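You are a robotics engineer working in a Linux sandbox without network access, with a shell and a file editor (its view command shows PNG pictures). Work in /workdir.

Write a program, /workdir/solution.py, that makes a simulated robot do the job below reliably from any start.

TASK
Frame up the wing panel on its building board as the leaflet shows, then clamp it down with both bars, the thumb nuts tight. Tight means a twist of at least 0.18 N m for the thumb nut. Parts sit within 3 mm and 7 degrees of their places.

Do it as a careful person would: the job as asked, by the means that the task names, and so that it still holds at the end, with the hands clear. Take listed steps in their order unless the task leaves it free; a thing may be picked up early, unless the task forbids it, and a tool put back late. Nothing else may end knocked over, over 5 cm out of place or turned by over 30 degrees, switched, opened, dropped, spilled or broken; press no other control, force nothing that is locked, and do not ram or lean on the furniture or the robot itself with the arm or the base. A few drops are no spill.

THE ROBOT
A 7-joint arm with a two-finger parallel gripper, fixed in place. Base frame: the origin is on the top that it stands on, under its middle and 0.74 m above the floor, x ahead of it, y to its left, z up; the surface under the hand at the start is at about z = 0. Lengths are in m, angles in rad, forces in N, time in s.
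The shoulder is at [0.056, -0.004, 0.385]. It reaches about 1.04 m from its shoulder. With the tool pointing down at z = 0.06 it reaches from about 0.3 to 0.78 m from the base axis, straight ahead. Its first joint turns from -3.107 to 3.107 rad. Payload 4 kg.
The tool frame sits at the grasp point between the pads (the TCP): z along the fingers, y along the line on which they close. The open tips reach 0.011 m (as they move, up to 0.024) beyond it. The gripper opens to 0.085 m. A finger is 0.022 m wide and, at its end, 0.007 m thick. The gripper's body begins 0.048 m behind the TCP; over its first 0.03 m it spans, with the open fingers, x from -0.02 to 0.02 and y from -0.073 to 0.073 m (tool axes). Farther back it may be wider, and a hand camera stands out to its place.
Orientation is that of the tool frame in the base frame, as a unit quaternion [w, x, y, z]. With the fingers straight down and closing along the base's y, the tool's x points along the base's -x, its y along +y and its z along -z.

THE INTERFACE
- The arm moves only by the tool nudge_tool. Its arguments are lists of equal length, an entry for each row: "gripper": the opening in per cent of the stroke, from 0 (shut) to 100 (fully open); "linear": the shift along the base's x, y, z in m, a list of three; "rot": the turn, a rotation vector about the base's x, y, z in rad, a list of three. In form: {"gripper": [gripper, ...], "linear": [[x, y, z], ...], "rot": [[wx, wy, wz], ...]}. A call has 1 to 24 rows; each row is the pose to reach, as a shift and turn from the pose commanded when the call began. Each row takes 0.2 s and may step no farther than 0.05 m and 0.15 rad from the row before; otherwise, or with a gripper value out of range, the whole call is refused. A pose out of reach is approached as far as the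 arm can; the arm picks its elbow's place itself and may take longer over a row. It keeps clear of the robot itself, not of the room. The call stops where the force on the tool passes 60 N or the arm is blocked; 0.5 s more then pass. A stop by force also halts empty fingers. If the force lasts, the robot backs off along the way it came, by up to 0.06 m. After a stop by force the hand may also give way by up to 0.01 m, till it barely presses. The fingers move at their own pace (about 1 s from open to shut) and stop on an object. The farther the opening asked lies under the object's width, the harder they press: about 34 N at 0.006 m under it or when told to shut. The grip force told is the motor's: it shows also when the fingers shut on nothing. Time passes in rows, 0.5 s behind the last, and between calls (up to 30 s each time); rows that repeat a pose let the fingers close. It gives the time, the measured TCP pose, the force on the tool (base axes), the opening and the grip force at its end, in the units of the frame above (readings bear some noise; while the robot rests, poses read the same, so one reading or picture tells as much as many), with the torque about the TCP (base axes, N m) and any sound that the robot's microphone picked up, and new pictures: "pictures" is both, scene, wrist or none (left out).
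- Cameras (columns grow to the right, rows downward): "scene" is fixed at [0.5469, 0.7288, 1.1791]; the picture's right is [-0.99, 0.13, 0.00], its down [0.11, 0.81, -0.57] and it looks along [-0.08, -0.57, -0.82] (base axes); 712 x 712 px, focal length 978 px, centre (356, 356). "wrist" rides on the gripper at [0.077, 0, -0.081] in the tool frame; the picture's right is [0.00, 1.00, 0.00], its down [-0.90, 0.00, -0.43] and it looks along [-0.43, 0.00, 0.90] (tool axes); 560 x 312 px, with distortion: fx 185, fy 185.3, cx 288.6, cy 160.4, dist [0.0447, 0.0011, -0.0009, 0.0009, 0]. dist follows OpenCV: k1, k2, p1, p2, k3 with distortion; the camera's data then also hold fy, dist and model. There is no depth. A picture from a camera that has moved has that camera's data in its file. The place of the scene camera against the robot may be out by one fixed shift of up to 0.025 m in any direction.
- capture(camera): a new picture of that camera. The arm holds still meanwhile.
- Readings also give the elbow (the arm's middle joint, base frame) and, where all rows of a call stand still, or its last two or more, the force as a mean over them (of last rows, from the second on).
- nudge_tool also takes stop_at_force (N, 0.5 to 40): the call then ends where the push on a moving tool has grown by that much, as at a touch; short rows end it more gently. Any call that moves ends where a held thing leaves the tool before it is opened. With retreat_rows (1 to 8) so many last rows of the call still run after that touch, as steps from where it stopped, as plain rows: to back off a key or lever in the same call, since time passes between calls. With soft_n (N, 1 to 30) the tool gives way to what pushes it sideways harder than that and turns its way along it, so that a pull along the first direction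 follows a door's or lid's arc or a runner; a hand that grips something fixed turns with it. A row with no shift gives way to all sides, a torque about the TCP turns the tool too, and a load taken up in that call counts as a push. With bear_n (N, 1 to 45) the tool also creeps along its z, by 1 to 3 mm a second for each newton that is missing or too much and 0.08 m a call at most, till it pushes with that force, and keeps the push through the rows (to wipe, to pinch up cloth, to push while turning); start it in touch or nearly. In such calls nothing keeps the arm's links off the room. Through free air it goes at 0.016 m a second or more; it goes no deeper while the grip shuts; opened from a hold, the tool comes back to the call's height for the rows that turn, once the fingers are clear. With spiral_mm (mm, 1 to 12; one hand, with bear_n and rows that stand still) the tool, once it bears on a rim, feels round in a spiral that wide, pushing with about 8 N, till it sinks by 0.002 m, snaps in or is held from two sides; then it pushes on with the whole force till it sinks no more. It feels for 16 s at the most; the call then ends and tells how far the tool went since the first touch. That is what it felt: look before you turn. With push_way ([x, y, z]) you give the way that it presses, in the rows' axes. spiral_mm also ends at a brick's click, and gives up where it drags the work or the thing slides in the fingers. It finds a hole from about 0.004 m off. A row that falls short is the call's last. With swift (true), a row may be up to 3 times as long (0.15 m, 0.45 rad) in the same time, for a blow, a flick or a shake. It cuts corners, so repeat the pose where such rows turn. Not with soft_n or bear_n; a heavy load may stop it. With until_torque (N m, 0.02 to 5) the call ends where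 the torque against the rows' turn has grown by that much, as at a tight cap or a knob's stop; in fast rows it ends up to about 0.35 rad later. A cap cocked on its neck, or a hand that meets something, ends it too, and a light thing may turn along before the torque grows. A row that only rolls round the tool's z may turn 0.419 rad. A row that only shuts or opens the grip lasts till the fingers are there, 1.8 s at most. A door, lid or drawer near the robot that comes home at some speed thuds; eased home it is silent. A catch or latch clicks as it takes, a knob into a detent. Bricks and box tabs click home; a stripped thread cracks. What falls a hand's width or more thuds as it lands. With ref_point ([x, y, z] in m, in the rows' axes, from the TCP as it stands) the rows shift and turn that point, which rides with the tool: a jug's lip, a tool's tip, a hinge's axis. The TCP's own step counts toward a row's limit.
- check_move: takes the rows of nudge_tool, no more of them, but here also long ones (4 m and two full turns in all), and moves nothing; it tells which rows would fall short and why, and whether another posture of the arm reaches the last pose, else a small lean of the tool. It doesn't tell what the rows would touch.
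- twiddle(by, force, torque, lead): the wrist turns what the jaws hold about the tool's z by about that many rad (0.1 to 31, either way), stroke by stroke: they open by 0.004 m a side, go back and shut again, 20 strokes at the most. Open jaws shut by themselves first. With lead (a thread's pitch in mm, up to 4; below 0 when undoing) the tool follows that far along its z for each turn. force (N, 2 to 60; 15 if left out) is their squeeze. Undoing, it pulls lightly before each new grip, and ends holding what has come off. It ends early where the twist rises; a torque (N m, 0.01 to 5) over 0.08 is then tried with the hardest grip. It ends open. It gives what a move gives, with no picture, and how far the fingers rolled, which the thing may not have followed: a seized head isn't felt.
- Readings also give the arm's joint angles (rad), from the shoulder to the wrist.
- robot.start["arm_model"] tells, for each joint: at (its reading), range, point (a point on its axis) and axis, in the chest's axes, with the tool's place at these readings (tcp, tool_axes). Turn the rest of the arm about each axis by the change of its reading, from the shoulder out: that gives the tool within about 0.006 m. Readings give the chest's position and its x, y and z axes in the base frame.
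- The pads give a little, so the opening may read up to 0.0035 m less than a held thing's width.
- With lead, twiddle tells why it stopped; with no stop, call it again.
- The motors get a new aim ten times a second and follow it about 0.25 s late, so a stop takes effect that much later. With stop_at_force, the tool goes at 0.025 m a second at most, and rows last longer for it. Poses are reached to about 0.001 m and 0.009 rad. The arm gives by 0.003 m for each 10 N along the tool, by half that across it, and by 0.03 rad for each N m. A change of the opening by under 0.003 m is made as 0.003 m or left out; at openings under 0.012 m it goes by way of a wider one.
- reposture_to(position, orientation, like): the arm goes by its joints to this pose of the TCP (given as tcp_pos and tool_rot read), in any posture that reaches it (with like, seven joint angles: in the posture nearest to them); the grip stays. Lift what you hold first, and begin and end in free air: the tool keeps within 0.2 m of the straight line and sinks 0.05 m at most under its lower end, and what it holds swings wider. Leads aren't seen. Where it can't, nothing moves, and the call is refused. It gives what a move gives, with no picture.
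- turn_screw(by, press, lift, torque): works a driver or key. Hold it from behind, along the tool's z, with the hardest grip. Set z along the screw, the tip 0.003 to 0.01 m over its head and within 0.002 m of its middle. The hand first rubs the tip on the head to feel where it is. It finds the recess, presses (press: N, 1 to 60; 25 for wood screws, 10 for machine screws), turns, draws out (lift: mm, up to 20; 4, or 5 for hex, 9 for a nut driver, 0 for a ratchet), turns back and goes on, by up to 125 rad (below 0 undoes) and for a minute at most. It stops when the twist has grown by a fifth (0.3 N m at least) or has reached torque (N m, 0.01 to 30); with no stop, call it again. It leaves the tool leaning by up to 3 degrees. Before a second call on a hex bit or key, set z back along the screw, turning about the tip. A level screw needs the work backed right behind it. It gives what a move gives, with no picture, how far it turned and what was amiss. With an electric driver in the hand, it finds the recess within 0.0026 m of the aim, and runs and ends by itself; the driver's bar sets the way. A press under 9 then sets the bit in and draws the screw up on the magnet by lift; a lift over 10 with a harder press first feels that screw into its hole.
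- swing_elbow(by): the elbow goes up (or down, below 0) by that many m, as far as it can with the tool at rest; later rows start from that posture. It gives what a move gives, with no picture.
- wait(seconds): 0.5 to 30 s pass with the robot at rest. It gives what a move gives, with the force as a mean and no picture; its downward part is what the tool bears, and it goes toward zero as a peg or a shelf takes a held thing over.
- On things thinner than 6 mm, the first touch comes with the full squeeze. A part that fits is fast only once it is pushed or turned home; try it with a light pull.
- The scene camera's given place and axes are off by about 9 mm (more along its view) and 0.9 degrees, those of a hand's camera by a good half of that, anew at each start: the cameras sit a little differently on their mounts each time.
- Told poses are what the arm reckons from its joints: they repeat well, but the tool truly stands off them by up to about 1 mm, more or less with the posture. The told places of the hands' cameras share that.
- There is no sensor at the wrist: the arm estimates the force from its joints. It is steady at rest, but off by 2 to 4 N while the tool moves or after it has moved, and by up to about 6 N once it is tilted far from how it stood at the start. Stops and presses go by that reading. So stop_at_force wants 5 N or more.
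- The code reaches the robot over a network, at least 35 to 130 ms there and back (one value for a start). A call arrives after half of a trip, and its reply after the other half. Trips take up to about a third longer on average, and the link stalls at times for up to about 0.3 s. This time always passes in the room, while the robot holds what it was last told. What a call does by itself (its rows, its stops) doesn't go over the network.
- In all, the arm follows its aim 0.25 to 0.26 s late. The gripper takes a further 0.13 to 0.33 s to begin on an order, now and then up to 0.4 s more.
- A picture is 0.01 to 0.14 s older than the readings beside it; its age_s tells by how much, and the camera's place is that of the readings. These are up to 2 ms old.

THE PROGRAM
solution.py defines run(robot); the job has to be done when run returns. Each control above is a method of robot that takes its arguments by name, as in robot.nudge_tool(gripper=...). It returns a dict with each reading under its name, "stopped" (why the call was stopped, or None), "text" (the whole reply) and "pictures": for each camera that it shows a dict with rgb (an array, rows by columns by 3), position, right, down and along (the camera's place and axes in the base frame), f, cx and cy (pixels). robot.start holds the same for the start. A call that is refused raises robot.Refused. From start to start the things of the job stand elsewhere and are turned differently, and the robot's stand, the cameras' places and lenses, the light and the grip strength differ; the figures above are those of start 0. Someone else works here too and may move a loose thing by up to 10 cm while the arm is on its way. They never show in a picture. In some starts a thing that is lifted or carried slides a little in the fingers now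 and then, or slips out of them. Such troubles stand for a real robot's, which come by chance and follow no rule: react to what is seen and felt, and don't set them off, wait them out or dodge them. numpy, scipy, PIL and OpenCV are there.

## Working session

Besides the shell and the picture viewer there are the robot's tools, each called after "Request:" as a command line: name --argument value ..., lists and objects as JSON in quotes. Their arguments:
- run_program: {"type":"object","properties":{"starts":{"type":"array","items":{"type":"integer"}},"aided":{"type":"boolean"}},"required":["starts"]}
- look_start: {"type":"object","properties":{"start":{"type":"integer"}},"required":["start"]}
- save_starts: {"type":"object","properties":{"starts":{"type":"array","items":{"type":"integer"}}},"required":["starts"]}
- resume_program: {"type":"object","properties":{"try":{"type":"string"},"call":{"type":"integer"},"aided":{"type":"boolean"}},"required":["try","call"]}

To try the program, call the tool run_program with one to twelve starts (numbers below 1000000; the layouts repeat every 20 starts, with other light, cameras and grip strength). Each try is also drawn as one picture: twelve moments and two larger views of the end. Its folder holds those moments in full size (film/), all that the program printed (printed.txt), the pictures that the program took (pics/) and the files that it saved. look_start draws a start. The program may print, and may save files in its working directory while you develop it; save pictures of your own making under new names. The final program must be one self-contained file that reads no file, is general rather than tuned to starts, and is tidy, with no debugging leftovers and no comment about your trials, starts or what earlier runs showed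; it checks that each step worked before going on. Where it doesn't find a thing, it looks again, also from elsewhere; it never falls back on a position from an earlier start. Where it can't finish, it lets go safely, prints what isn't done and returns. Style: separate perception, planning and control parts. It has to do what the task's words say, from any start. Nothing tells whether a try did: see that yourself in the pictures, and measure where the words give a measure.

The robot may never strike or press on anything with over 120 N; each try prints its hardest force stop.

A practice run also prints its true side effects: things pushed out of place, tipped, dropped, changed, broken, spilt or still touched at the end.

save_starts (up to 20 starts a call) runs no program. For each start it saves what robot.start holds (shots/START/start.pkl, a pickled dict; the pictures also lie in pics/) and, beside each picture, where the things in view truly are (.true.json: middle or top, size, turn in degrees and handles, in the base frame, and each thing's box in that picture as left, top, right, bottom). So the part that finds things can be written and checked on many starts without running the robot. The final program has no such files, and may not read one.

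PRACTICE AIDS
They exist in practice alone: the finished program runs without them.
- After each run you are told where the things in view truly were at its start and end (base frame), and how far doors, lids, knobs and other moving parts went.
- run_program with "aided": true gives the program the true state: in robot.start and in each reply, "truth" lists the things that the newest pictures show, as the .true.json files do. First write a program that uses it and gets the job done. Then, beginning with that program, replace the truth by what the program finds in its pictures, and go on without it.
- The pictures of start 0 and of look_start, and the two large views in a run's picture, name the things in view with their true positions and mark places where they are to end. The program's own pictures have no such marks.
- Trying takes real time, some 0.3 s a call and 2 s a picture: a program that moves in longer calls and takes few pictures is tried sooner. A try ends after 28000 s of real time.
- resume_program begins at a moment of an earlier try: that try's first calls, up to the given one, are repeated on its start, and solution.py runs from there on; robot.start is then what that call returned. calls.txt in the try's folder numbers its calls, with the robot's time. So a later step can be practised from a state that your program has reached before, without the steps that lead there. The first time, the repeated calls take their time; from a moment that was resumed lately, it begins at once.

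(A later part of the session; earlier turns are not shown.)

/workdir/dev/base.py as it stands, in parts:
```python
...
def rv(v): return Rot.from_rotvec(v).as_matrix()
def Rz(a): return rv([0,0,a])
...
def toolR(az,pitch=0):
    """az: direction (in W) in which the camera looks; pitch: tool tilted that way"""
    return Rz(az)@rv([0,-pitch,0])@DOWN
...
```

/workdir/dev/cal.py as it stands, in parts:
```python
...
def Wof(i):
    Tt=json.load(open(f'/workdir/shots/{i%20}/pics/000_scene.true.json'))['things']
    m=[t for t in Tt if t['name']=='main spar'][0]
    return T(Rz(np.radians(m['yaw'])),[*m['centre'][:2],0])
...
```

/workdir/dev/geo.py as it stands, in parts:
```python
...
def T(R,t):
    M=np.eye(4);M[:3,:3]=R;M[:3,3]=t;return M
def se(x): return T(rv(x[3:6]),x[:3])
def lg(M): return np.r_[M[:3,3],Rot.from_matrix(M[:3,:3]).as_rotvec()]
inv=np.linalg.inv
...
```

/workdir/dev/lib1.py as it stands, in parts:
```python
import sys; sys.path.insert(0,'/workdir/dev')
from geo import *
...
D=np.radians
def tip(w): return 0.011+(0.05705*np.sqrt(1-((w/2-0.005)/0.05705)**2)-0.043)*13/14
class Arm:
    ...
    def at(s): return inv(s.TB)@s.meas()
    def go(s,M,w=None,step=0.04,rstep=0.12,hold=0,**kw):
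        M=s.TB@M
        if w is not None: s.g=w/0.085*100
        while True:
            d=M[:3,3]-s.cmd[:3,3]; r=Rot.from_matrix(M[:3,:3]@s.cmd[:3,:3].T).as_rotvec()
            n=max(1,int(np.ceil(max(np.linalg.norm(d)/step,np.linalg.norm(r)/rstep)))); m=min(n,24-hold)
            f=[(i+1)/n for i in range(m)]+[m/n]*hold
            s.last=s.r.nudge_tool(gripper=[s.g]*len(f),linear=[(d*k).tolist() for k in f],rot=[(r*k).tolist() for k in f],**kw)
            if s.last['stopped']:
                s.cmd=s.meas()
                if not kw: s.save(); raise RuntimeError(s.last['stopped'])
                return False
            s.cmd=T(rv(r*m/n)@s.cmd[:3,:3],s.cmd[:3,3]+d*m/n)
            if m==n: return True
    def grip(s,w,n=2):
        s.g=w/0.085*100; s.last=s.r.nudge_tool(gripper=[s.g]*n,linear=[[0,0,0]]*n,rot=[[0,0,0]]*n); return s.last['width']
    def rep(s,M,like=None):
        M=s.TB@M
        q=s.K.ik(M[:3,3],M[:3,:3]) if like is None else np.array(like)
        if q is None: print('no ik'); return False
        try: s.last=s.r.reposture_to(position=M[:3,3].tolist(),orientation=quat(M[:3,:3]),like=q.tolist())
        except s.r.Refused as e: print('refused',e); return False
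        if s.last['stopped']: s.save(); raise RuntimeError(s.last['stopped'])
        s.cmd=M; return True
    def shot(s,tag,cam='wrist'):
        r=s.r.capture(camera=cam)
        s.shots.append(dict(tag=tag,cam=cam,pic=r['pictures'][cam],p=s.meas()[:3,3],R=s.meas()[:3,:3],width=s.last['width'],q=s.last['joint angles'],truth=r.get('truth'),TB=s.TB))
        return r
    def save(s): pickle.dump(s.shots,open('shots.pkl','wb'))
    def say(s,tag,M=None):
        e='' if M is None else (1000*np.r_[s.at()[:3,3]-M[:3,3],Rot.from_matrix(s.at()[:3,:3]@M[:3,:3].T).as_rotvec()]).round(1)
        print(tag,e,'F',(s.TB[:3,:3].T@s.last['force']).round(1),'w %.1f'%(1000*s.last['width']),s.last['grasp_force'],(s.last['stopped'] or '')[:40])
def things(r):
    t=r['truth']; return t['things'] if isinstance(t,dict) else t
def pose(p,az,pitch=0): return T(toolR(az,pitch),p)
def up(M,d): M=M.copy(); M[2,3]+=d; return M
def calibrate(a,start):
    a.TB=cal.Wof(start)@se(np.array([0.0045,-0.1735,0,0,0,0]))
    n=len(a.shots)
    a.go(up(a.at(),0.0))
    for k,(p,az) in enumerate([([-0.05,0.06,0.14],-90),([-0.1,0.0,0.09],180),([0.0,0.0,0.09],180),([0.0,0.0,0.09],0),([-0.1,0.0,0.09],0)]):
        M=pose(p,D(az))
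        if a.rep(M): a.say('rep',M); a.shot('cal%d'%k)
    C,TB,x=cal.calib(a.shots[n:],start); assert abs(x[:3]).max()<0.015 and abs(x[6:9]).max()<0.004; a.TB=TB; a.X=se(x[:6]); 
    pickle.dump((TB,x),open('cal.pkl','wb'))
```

View /workdir/v/b.png

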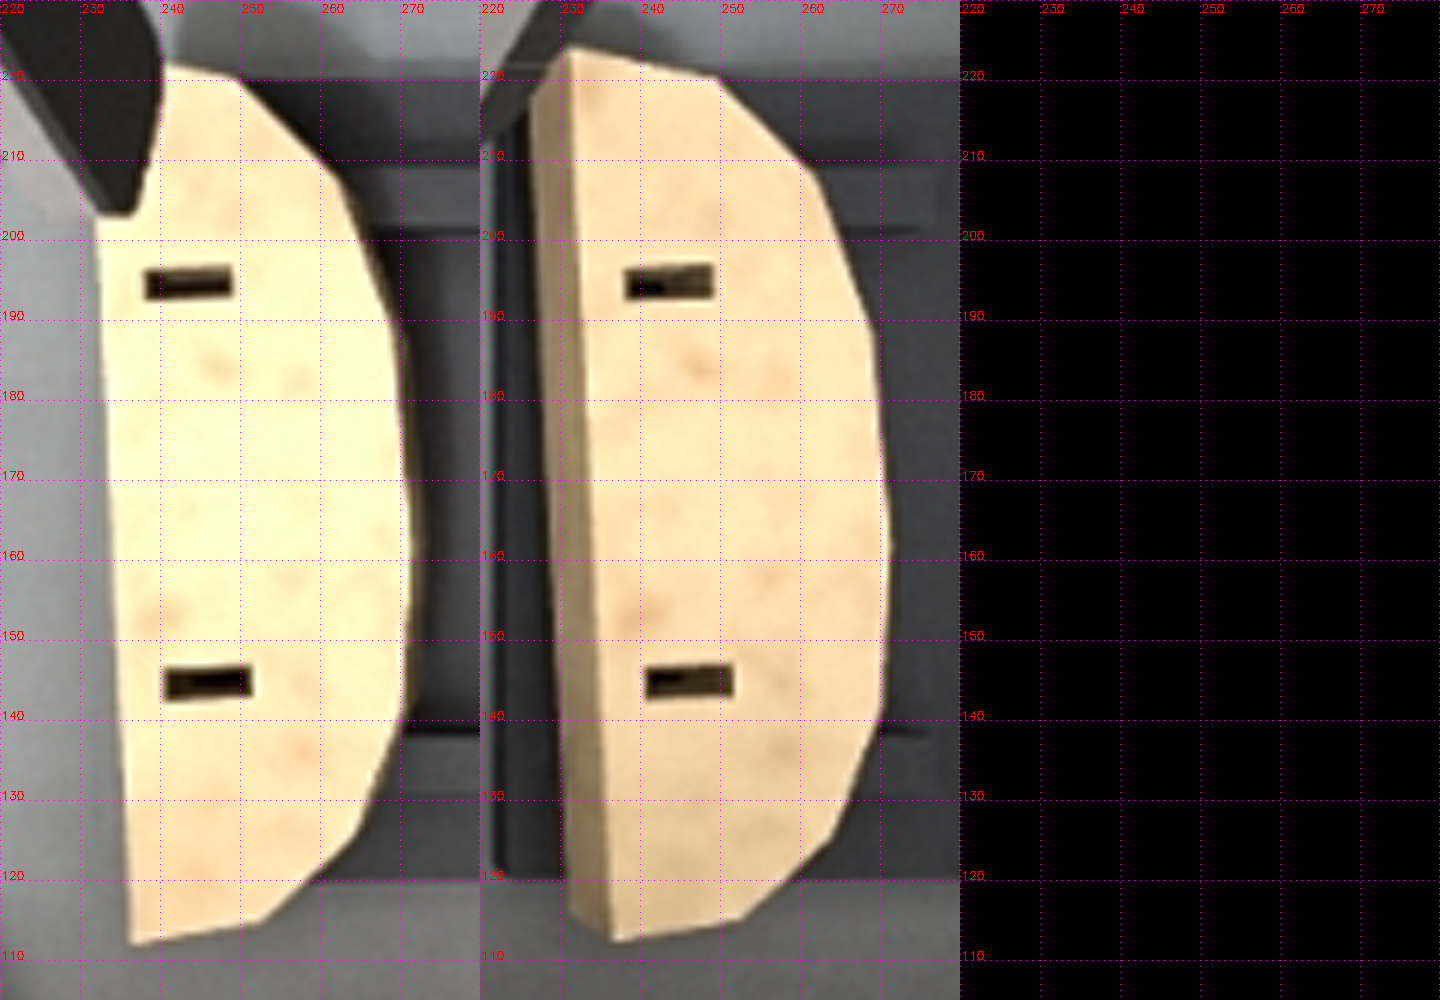

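View /workdir/v/a.png

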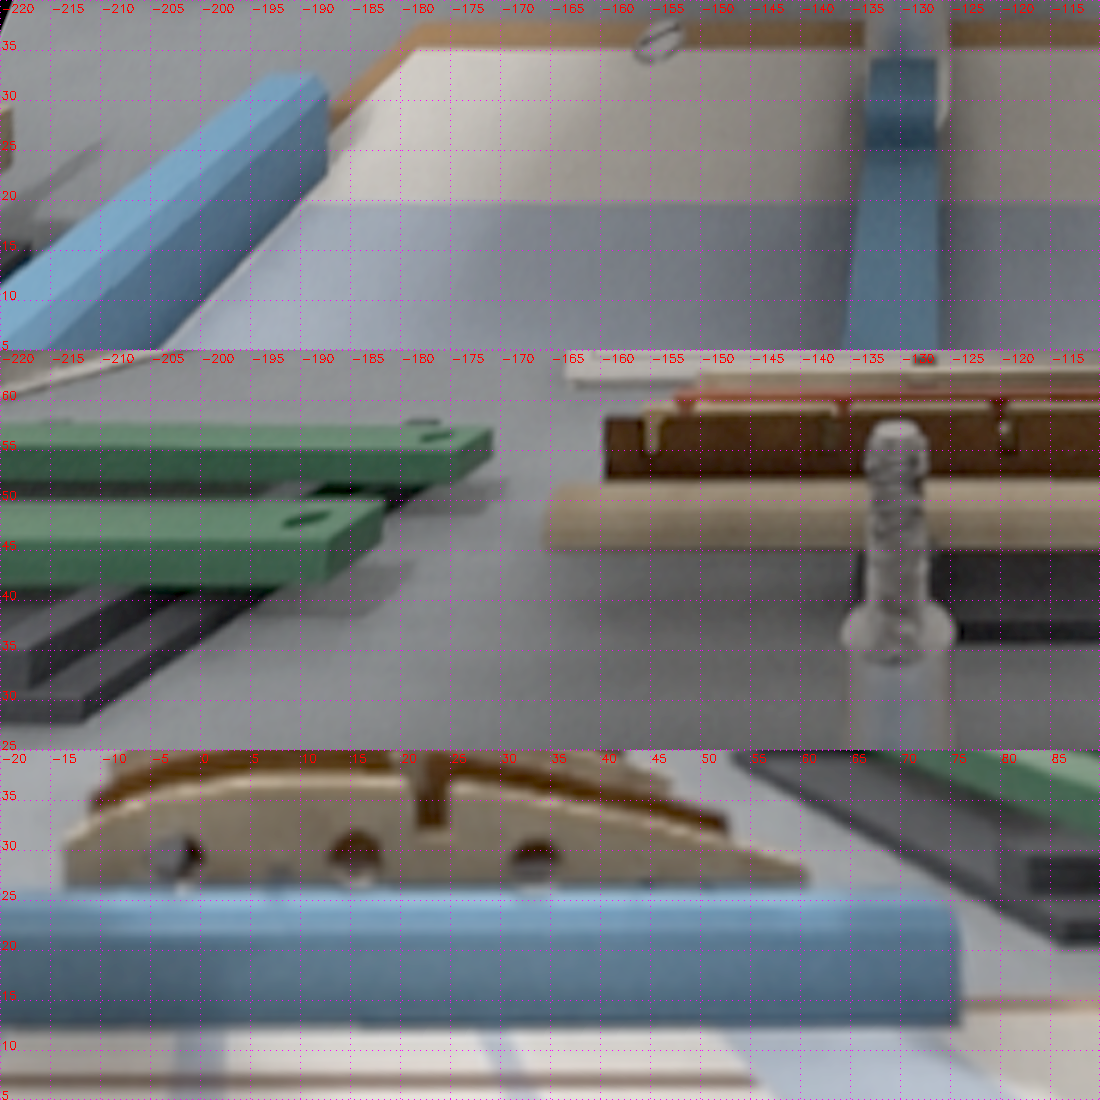

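```bash
cd /workdir/dev; cat > e6.py <<'EOF'
import sys; sys.path.insert(0,'/workdir/dev')
from lib1 import *
import os
RIBU=-0.187+0.038*np.arange(10)
def tr(x,y,z,yaw=0): return T(Rz(yaw),[x,y,z])
def grasp(axis,at,ztip,w,flip,lean,cross=0):
    az=(0 if axis==0 else np.pi/2)+flip*np.pi
    R=toolR(az,lean)@rv([cross,0,0])
    p=np.array([*at,ztip+0.011*abs(np.sin(lean))])-R[:,2]*tip(w)
    return T(R,p)
def reach(a,M):
    M=a.TB@M; w=M[:3,3]-0.3095*M[:3,2]-[0.06,0,0.385]; d=np.linalg.norm(w)
    q7=np.arctan2(M[1,0],M[0,0])-np.arctan2(w[1],w[0]); q7=(q7+np.pi)%(2*np.pi)-np.pi
    return d,q7
def plan(a,S,P,axis,at,ztip,w):
    best=None
    for flip in (0,1):
      for cross in D([0,3,-3,6,-6,9,-9]):
        for lean in D(np.arange(-30,31,2.5)):
            G=grasp(axis,at,ztip,w,flip,lean,cross); r=np.array([reach(a,up(X@G,h)) for X in (S,P) for h in (0,0.06)])
            if r[:,0].min()<0.256 or r[:,0].max()>0.725 or abs(r[:,1]).max()>2.6: continue
            c=abs(lean)+6*abs(cross)+0.05*abs(r[:,1]).max()
            if best is None or c<best[0]: best=(c,G,flip,np.degrees(lean),np.degrees(cross))
    return best
def run(robot):
    start=int(os.getcwd().split('start')[-1]); a=Arm(robot); calibrate(a,start); y0=np.degrees(lg(a.TB)[5])
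    def seen(r,name): return [((inv(a.TB)@[*t['centre'],1])[:3],(t['yaw']-y0+180)%360-180,t['tilt']) for t in things(r) if t['name']==name]
    def near(r,name,p):
        L=seen(r,name)
        return min(L,key=lambda t:np.linalg.norm(t[0]-p)) if L else None
    def tell(tag,r,name,X,c):
        t=near(r,name,(X@[*c,1])[:3])
        if t is None: print('   ',tag,'unseen'); return
        e=(inv(X)@[*t[0],1])[:3]-c; ey=(t[1]-np.degrees(lg(X)[5])+90)%180-90
        print('   ',tag,(e*1000).round(1),'yaw %.1f'%ey,'tilt',t[2],'<<<<<<' if abs(e).max()>0.0016 or t[2] else '')
    def over(M):
        a.go(up(a.at(),max(0,0.12-a.at()[2,3])))
        M=up(M,0.12-M[2,3])
        if abs(lg(inv(a.at())@M)[5])>0.5: assert a.rep(M)
        else: a.go(M)
    def job(name,S,P,c,axis,at,ztip,w,drop=0,op=0.011,tag=None,fix=None):
        tag=tag or name; b=plan(a,S,P,axis,at,ztip,w)
        if b is None: print(name,'no plan'); return
        G=b[1]; print(tag,b[2:],'t %.0f'%a.last['time_s'])
        a.g=(w+op)/0.085*100; over(S@G); a.go(up(S@G,0.03),hold=1); r=a.shot(tag+'_pre'); tell('pre',r,name,S,c)
        t=near(r,name,(S@[*c,1])[:3]); e=(inv(S)@[*t[0],1])[:3]-c; ey=(t[1]-np.degrees(lg(S)[5])+90)%180-90
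        if abs(e[:2]).max()>0.0016 or abs(ey)>1.5: S=S@tr(*(c+e)[:2],0,D(ey))@tr(*-np.array(c[:2]),0); a.go(up(S@G,0.03),hold=1)
        a.go(S@G,step=0.01,hold=1); a.say('  at',S@G); a.grip(0); a.say('  grip',S@G)
        H=0.085-P[2,3]+0.018 if 'bar' in name else 0.066-P[2,3]
        a.go(up(S@G,H+P[2,3]-S[2,3]),step=0.02); tell('lift',a.shot(tag+'_lift'),name,a.at()@inv(G),c)
        a.go(up(P@G,H)); a.go(up(P@G,0.024),step=0.02,hold=1); a.say('  hover',up(P@G,0.024)); tell('hover',a.shot(tag+'_hover'),name,a.at()@inv(G),c); a.shot(tag+'_hover','scene')
        a.go(up(P@G,drop or -0.002),step=0.003,stop_at_force=9); a.say('  down',P@G)
        a.grip(w+op); a.go(up(a.at(),0.05),step=0.02); tell('after',a.shot(tag+'_after'),name,P,c)
    try:
        job('main spar',tr(-0.004,0.1735,0.012),tr(-0.004,-0.021,0.018),[0,0,0.008],0,(0,0),0.002,0.003)
        job('rear spar',tr(-0.004,0.1955,0.012),tr(-0.004,0.029,0.018),[0,0,0.0055],0,(0,0),0.001,0.003)
        job('trailing edge strip',tr(-0.02,0.2475,0.012),tr(-0.02,0.0622,0.018),[0,0,0.0035],0,(0,0),-0.002,0.022,op=0.007)
        src=[-0.3253,-0.2713,-0.2443,-0.2983,-0.3523,0.2437,0.2707,0.2977,0.3247,0.3517]
        for i in range(10):
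            job('root rib' if i<2 else 'wing rib',tr(src[i],0.0305,0.008),tr(RIBU[i],0,0.018),[0,0,0.0095],1,(0,0.004),0.008,0.003,tag='rib%d'%i)
        job('leading edge strip',tr(-0.02,0.1505,0.012),tr(-0.02,-0.054,0.018),[0,0,0.005],0,(0.004,0),-0.001,0.006)
        job('top stringer',tr(-0.02,0.2175,0.012),tr(-0.02,0,0.029),[0,0,0.0035],0,(0.004,0),-0.002,0.005)
        t=near(robot.start,'wing tip block',[0.26,0.17,0.017])
        if t is None: t=([0.26,0.17,0.017],0)
        job('wing tip block',tr(*t[0][:2],0.012,D(t[1])),tr(0.179,0.0028,0.022),[0,0,0.005],1,(0,0.015),0.005,0.037,drop=0.0085,op=0.014)
        M=pose([-0.3,0.13,0.12],D(-90) ,0); d,_=reach(a,M); a.g=100; over(M@se(np.array([0,0,0,0,0,0]))); r=a.shot('bars')
        bars=[t for t in things(r) if 'bar' in t['name']]; print([t['name'] for t in things(r)])
        for t,u in zip(seen(r,bars[0]['name']),(-0.13,0.098)):
            print(t); yaw=t[1] if abs(t[1])<45 or abs(t[1])>135 else t[1]+90
            job(bars[0]['name'],tr(*t[0][:2],0.012,D((yaw+90)%180-90+(90 if start%20!=17 else -90))),tr(u,0.008,0.037),[0,0,0.004],1,(0,0),0.0015,0.014,tag='bar%d'%(u>0))
        a.g=100; over(pose([0.33,0.12,0.12],D(-90))); r=a.shot('nuts'); print([(t['name'],t['centre'],t['size']) for t in things(r) if 'nut' in t['name']])
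        a.shot('end','scene')
    finally: a.save()
EOF
cp e6.py ../solution.py; python - <<'EOF'
s=open('/workdir/dev/lib1.py').read()
s=s.replace("a.say('rep',M); a.shot","a.shot")
open('/workdir/dev/lib1.py','w').write(s)
EOF
```

```text
(no output)
```

Request:
run_program --starts '[6]' --aided true

```text
start 6: the program crashed; ended at 333 s after 270 calls; force stops 0; side effects: none; picture: runs/009_start6/film.png
truly, at the start (base frame, m): leading edge strip middle [0.567, -0.015, 0.017], turned -135.0 degrees; main spar middle [0.572, -0.043, 0.02], turned -135.0 degrees; rear spar middle [0.588, -0.059, 0.018], turned -135.0 degrees; top stringer middle [0.614, -0.063, 0.016], turned -135.0 degrees; trailing edge strip middle [0.636, -0.084, 0.016], turned -135.0 degrees; root rib middle [0.698, 0.285, 0.018], turned -135.0 degrees; root rib middle [0.66, 0.247, 0.018], turned -135.0 degrees; wing rib middle [0.717, 0.304, 0.018], turned -135.0 degrees; wing rib middle [0.679, 0.266, 0.018], turned -135.0 degrees; wing rib middle [0.641, 0.228, 0.018], turned -135.0 degrees; wing rib middle [0.296, -0.117, 0.018], turned -135.0 degrees; wing rib middle [0.277, -0.137, 0.018], turned -135.0 degrees; wing rib middle [0.258, -0.156, 0.018], turned -135.0 degrees; wing rib middle [0.239, -0.175, 0.018], turned -135.0 degrees; wing rib middle [0.219, -0.194, 0.018], turned -135.0 degrees; wing tip block middle [0.382, -0.229, 0.017], turned -135.0 degrees
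truly, at the end (base frame, m): leading edge strip middle [0.423, 0.129, 0.023], turned -135.0 degrees; main spar middle [0.435, 0.094, 0.026], turned -135.0 degrees; rear spar middle [0.47, 0.059, 0.024], turned -135.0 degrees; top stringer middle [0.461, 0.091, 0.033], turned -135.0 degrees; trailing edge strip middle [0.505, 0.047, 0.022], turned -135.0 degrees; root rib middle [0.58, 0.209, 0.028], turned -135.0 degrees; root rib middle [0.553, 0.182, 0.028], turned -135.0 degrees; wing rib middle [0.472, 0.101, 0.028], turned -135.0 degrees; wing rib middle [0.499, 0.128, 0.028], turned -135.0 degrees; wing rib middle [0.526, 0.155, 0.028], turned -135.0 degrees; wing rib middle [0.445, 0.074, 0.028], turned -135.0 degrees; wing rib middle [0.419, 0.048, 0.028], turned -135.0 degrees; wing rib middle [0.392, 0.021, 0.028], turned -135.0 degrees; wing rib middle [0.365, -0.006, 0.028], turned -135.0 degrees; wing rib middle [0.338, -0.033, 0.028], turned -135.0 degrees; wing tip block middle [0.319, -0.053, 0.032], turned -135.0 degrees
-0.1 -0.   2.4  0.2 -2.6] F [-1.3  0.1  0.1] w 3.0 28.6 
    lift [0.7 0.2 0.1] yaw 0.1 tilt 0 
  hover [-0.2 -0.8 -0.1  2.4  0.2 -2.6] F [-1.3  0.2  2.5] w 3.0 28.4 
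    hover [ 0.5  1.1 -0.4] yaw 0.1 tilt 0 
  down [-0.2  0.4 -1.4  2.4  0.2 -2.6] F [ 0.3 -3.5  2.7] w 3.0 28.5 
    after [-0.4  1.1  0.5] yaw -0.1 tilt 0 
leading edge strip (0, np.float64(0.0), np.float64(0.0)) t 268
    pre [0.2 0.  0. ] yaw -0.1 tilt 0 
  at [-0.2  0.4  0.1 -4.5 -0.3 -5.3] F [ 0.7 -0.6  1.8] w 16.6 0.1 
  grip [-0.2  0.2  0.2 -4.5 -0.3  1.8] F [ 1.1 -2.4  2. ] w 5.9 31.3 
    lift [0.8 0.  0.3] yaw -0.3 tilt 0 
  hover [-0.2  0.7 -0.3 -4.5 -0.3  3.6] F [ 1.7 -1.1  0.8] w 5.9 32.0 
    hover [0.1 0.3 0.3] yaw -0.3 tilt 0 
  down [-0.5  0.2  0.1 -3.7  1.5  1.8] F [ 1.7 -1.1  3.6] w 5.9 31.1 
    after [-0.1  0.9 -0. ] yaw -0.1 tilt 0 
top stringer (0, np.float64(0.0), np.float64(0.0)) t 289
    pre [ 0.2 -0.5  0.5] yaw -0.1 tilt 0 
  at [ 0.3 -0.2  0.  -3.7  1.5  1.8] F [ 0.9 -1.5  1. ] w 16.6 0.1 
  grip [ 0.3 -0.2  0.1 -3.7  1.5  1.8] F [ 1.1 -1.3  1.2] w 4.8 30.3 
    lift [-0.2  0.4 -0.5] yaw -0.2 tilt 0 
  hover [-0.  -0.   0.4 -3.7  1.5  1.8] F [ 0.1 -2.2 -0.9] w 4.8 29.8 
    hover [-0.   0.7  0.1] yaw -0.2 tilt 0 
  down [-0.  -0.   0.2 -3.7  1.5 -0.8] F [ 0.4 -2.   5.3] w 4.8 30.0 
    after [-0.   0.6  0.5] yaw -0.1 tilt 0 
wing tip block (1, np.float64(0.0), np.float64(0.0)) t 309
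    pre [ 0.  0. -0.] yaw 0.0 tilt 0 
  at [-0.4  0.4  0.1 -4.5  0.3 -3.1] F [ 0.1 -2.1  1. ] w 50.7 0.0 
  grip [-0.4  0.5  0.4 -4.5  0.3 -3.1] F [ 0.1 -2.3  1.4] w 36.3 32.7 
    lift [ 1.6  0.1 -0.3] yaw 0.2 tilt 0 
  hover [ 0.2  0.5  0.2 -1.8 -0.8  2.6] F [ 0.1 -2.1  0.5] w 36.3 32.8 
    hover [ 0.8 -0.7 -0.2] yaw -0.2 tilt 0 
  down [ 0.  -0.3  8.5 -1.8 -0.8  2.6] F [-0.8 -1.5  1.6] w 36.3 32.8 
    after [ 3.2 -1.   5. ] yaw -0.1 tilt 19 <<<<<<
['leading edge strip', 'main spar', 'rear spar', 'top stringer', 'trailing edge strip', 'root rib', 'root rib', 'wing rib', 'wing rib', 'wing rib', 'wing rib', 'wing rib', 'wing rib', 'wing rib', 'wing rib', 'wing tip block']
Traceback (most recent call last):
  File "solution.py", line 68, in run
    for t,u in zip(seen(r,bars[0]['name']),(-0.13,0.098)):
                          ~~~~^^^
IndexError: list index out of range
```

```bash
cd /workdir; cut -c1-130 runs/009_start6/printed.txt | grep -v "^  at\|^  hover" | head -120
```

```text
1737 med 0.07244839613876032 X [-2.8148 -1.5541 -6.2126 -6.1755 -4.0423 -1.5098] B [-0.7241 -0.3454 -0.     -0.0039 -0.0035  1.322
main spar (0, np.float64(0.0), np.float64(0.0)) t 26
    pre [0.5 0.4 0. ] yaw -0.1 tilt 0 
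  grip [ 0.1 -0.1 -0.2 -0.8 -1.8 -0.8] F [ 0.8 -2.7  1.2] w 3.0 28.1 
    lift [-0.   1.3  0.2] yaw -0.0 tilt 0 
    hover [ 0.   0.2 -0.1] yaw -0.0 tilt 0 
  down [-0.3  0.2 -0.1 -0.8 -1.8 -0.8] F [-0.2 -2.1  7.9] w 3.0 28.5 
    after [-0.5  0.4 -0. ] yaw -0.1 tilt 0 
rear spar (0, np.float64(0.0), np.float64(0.0)) t 45
    pre [0.5 1.  0.5] yaw -0.1 tilt 0 
  grip [-0.4  0.1 -0.3 -0.8 -1.8 -0.8] F [ 0.7 -0.6  1. ] w 3.0 28.1 
    lift [0.8 0.7 0. ] yaw -0.0 tilt 0 
    hover [0.7 0.1 0.1] yaw -0.0 tilt 0 
  down [-0.4  0.2 -0.5 -1.5 -3.7 -0.8] F [ 0.3 -0.8  4.6] w 3.0 28.2 
    after [0.3 0.6 0.5] yaw -0.1 tilt 0 
trailing edge strip (0, np.float64(0.0), np.float64(0.0)) t 63
    pre [0.3 0.6 0.5] yaw -0.1 tilt 0 
  grip [-0.1  0.2  0.2 -0.8 -1.8 -0.8] F [ 2.  -2.3 -0.1] w 21.5 32.6 
    lift [0.1 1.  0.6] yaw -0.0 tilt 0 
    hover [1.  0.4 0.5] yaw -0.0 tilt 0 
  down [-0.4  0.2  0.1 -1.5 -3.7 -2.7] F [ 1.1 -1.3  3.8] w 21.5 32.4 
    after [0.  0.7 0.5] yaw -0.1 tilt 0 
rib0 (1, np.float64(0.0), np.float64(0.0)) t 81
    pre [0.5 0.9 0.5] yaw -0.1 tilt 0 
  grip [-0.2  0.3  0.2  0.8 -1.8 -1.8] F [ 1.  -1.6 -1.3] w 3.0 28.4 
    lift [0.4 1.  0.5] yaw 0.0 tilt 0 
    hover [-0.2  0.9  0.1] yaw 0.0 tilt 0 
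  down [-0.3  0.1 -1.8  0.8 -1.8 -1.8] F [ 1.3 -0.9  1.4] w 3.0 29.1 
    after [0.1 0.9 0.5] yaw -0.1 tilt 0 
rib1 (1, np.float64(0.0), np.float64(0.0)) t 103
    pre [0.3 0.9 0.5] yaw -0.1 tilt 0 
  grip [ 0.1 -0.2 -0.2  0.8 -1.8 -1.8] F [-1.3 -0.1 -1.6] w 3.0 28.4 
    lift [-0.1  1.   0.2] yaw 0.0 tilt 0 
    hover [ 0.3  0.4 -0.2] yaw 0.0 tilt 0 
  down [-0.2 -0.1 -0.6  0.   0.  -1.8] F [-0.1 -0.2  2.7] w 3.0 28.3 
    after [0.3 0.8 0.5] yaw -0.1 tilt 0 
rib2 (1, np.float64(0.0), np.float64(0.0)) t 120
    pre [0.1 0.8 0.5] yaw -0.1 tilt 0 
  grip [ 0.6 -0.6 -0.6  0.8 -1.8 -1.8] F [-0.6 -2.2 -0.7] w 3.0 28.5 
    lift [0.4 1.9 0.8] yaw 0.0 tilt 0 <<<<<<
    hover [0.5 1.1 0.7] yaw 0.0 tilt 0 
  down [ 0.1 -0.2 -0.9 -1.1 -2.6 -1.8] F [ 0.1 -2.8  3.8] w 3.0 28.5 
    after [0.5 0.8 0.5] yaw -0.1 tilt 0 
rib3 (1, np.float64(0.0), np.float64(0.0)) t 137
    pre [0.4 0.9 0.5] yaw -0.1 tilt 0 
  grip [-0.2 -0.3 -0.3 -1.8 -0.8 -1.8] F [ 2.3 -3.2  0.6] w 3.0 28.3 
    lift [-0.2  1.7  0.8] yaw 0.0 tilt 0 <<<<<<
    hover [0.7 1.1 0.7] yaw 0.0 tilt 0 
  down [-0.3  0.2 -0.5 -3.7 -1.5 -1.8] F [ 1.6 -1.1  3. ] w 3.0 28.2 
    after [-0.1  1.4  0.5] yaw -0.1 tilt 0 
rib4 (1, np.float64(-2.5), np.float64(0.0)) t 154
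    pre [0.7 1.  0.5] yaw -0.1 tilt 0 
  grip [ 0.1 -0.1 -0.3 -0.6  0.5 -1.8] F [-0.5 -1.1 -1. ] w 3.0 28.4 
    lift [0.3 1.4 1.4] yaw 0.0 tilt 0 
    hover [1.  1.1 0.2] yaw 0.0 tilt 0 
  down [-0.4 -0.4 -0.4 -2.1  4.2  0.1] F [ 0.1 -2.6  3.5] w 3.0 28.4 
    after [-0.6  0.7  0.5] yaw -0.1 tilt 0 
rib5 (1, np.float64(0.0), np.float64(0.0)) t 174
    pre [0.1 0.2 0.5] yaw -0.1 tilt 0 
  grip [ 0.2 -0.4 -0.1  0.   0.   2.6] F [ 1.6 -1.3  1.8] w 3.0 28.8 
    lift [ 0.8  1.2 -0.1] yaw -0.2 tilt 0 
    hover [0.4 0.7 0.3] yaw -0.2 tilt 0 
  down [ 0.4  0.1 -0.3 -4.5  0.3  4.5] F [ 0.3 -2.8  5.4] w 3.0 28.4 
    after [0.3 1.3 0.5] yaw -0.1 tilt 0 
rib6 (1, np.float64(0.0), np.float64(0.0)) t 192
    pre [0.6 0.9 0.5] yaw -0.1 tilt 0 
  grip [ 0.4 -0.5 -0.3  0.   0.   2.6] F [ 0.1 -2.   1.1] w 3.0 28.5 
    lift [0.6 1.  0.4] yaw -0.2 tilt 0 
    hover [0.7 1.4 0.1] yaw -0.2 tilt 0 
  down [-0.4  0.2 -0.3 -4.5  0.3  4.5] F [ 0.6 -2.1  3.4] w 3.0 29.0 
    after [0.5 1.3 0.5] yaw -0.1 tilt 0 
rib7 (1, np.float64(0.0), np.float64(0.0)) t 212
    pre [0.5 0.8 0.5] yaw -0.1 tilt 0 
  grip [ 0.2 -0.3 -0.  -4.5  0.3  2.6] F [ 0.5 -1.6  1. ] w 3.0 28.7 
    lift [0.2 0.2 0. ] yaw -0.2 tilt 0 
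    hover [0.8 1.3 0.5] yaw -0.3 tilt 0 
  down [ 0.2  0.2 -0.2 -4.5  0.3  2.6] F [ 0.4 -1.5  4.8] w 3.0 28.2 
    after [0.7 1.2 0.5] yaw -0.1 tilt 0 
rib8 (1, np.float64(2.5), np.float64(0.0)) t 231
    pre [0.4 0.8 0.5] yaw -0.1 tilt 0 
  grip [ 0.4 -0.   0.1  2.4  0.2 -2.6] F [ 0.5 -1.8  0.2] w 3.0 28.6 
    lift [ 0.6  0.6 -0.1] yaw 0.1 tilt 1 <<<<<<
    hover [0.5 0.5 0.3] yaw 0.1 tilt 0 
  down [-0.3 -0.2 -0.6  2.4  0.2 -2.6] F [ 0.5 -2.8  3.7] w 3.0 28.3 
    after [0.1 0.4 0.5] yaw -0.1 tilt 0 
rib9 (1, np.float64(2.5), np.float64(0.0)) t 250
    pre [0.9 0.  0.5] yaw -0.1 tilt 0 
  grip [-0.1 -0.1 -0.   2.4  0.2 -2.6] F [-1.3  0.1  0.1] w 3.0 28.6 
    lift [0.7 0.2 0.1] yaw 0.1 tilt 0 
    hover [ 0.5  1.1 -0.4] yaw 0.1 tilt 0 
  down [-0.2  0.4 -1.4  2.4  0.2 -2.6] F [ 0.3 -3.5  2.7] w 3.0 28.5 
    after [-0.4  1.1  0.5] yaw -0.1 tilt 0 
leading edge strip (0, np.float64(0.0), np.float64(0.0)) t 268
    pre [0.2 0.  0. ] yaw -0.1 tilt 0 
  grip [-0.2  0.2  0.2 -4.5 -0.3  1.8] F [ 1.1 -2.4  2. ] w 5.9 31.3 
    lift [0.8 0.  0.3] yaw -0.3 tilt 0 
    hover [0.1 0.3 0.3] yaw -0.3 tilt 0 
  down [-0.5  0.2  0.1 -3.7  1.5  1.8] F [ 1.7 -1.1  3.6] w 5.9 31.1 
    after [-0.1  0.9 -0. ] yaw -0.1 tilt 0 
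top stringer (0, np.float64(0.0), np.float64(0.0)) t 289
    pre [ 0.2 -0.5  0.5] yaw -0.1 tilt 0 
  grip [ 0.3 -0.2  0.1 -3.7  1.5  1.8] F [ 1.1 -1.3  1.2] w 4.8 30.3 
    lift [-0.2  0.4 -0.5] yaw -0.2 tilt 0 
    hover [-0.   0.7  0.1] yaw -0.2 tilt 0 
  down [-0.  -0.   0.2 -3.7  1.5 -0.8] F [ 0.4 -2.   5.3] w 4.8 30.0 
    after [-0.   0.6  0.5] yaw -0.1 tilt 0 
wing tip block (1, np.float64(0.0), np.float64(0.0)) t 309
    pre [ 0.  0. -0.] yaw 0.0 tilt 0 
  grip [-0.4  0.5  0.4 -4.5  0.3 -3.1] F [ 0.1 -2.3  1.4] w 36.3 32.7 
    lift [ 1.6  0.1 -0.3] yaw 0.2 tilt 0 
    hover [ 0.8 -0.7 -0.2] yaw -0.2 tilt 0 
  down [ 0.  -0.3  8.5 -1.8 -0.8  2.6] F [-0.8 -1.5  1.6] w 36.3 32.8 
    after [ 3.2 -1.   5. ] yaw -0.1 tilt 19 <<<<<<
['leading edge strip', 'main spar', 'rear spar', 'top stringer', 'trailing edge strip', 'root rib', 'root rib', 'wing rib', 'wing 
Traceback (most recent call last):
  File "solution.py", line 68, in run
```

```bash
cd /workdir/dev; python - <<'EOF'
s=open('e6.py').read()
s=s.replace("1,(0,0.015),0.005,0.037,drop=0.0085,op=0.014)","1,(0,0.023),0.0068,0.037,drop=0.0055,op=0.010)")
i=s.index("        M=pose([-0.3,0.13"); j=s.index("        a.shot('end'")
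s=s[:i]+"        a.g=100; over(pose([0.33,0.12,0.12],D(-90))); r=a.shot('nuts')\n"+s[j:]
s=s.replace("        print('   ',tag,(e*1000).round(1),'yaw %.1f'%ey,'tilt',t[2],'<<<<<<' if abs(e).max()>0.0016 or t[2] else '')",
"        if abs(e).max()>0.002 or t[2]>1 or abs(ey)>1: print(a.tag,tag,(e*1000).round(1),'yaw %.1f'%ey,'tilt',t[2],'w',a.last['width'])")
s=s.replace("G=b[1]; print(tag,b[2:],'t %.0f'%a.last['time_s'])","G=b[1]; a.tag=tag")
s=s.replace("    start=int(","    log=open('log.txt','w'); start=int(").replace("a=Arm(robot); calibrate","a=Arm(robot); a.log=log; calibrate")
s=s.replace("    finally: a.save()","    except RuntimeError as e: print(a.tag,e); a.shot('fail','scene'); a.shot('fail')\n    finally: a.save(); log.close()")
open('e6.py','w').write(s)
s=open('lib1.py').read()
s=s.replace("(s.last['stopped'] or '')[:40])","(s.last['stopped'] or '')[:40],file=s.log)")
s=s.replace("""                if not kw: s.save()""","""                print('stop',s.last['stopped'],file=s.log)
                if not kw: s.save()""")
open('lib1.py','w').write(s)
EOF
cp e6.py ../solution.py
```

```text
(no output)
```

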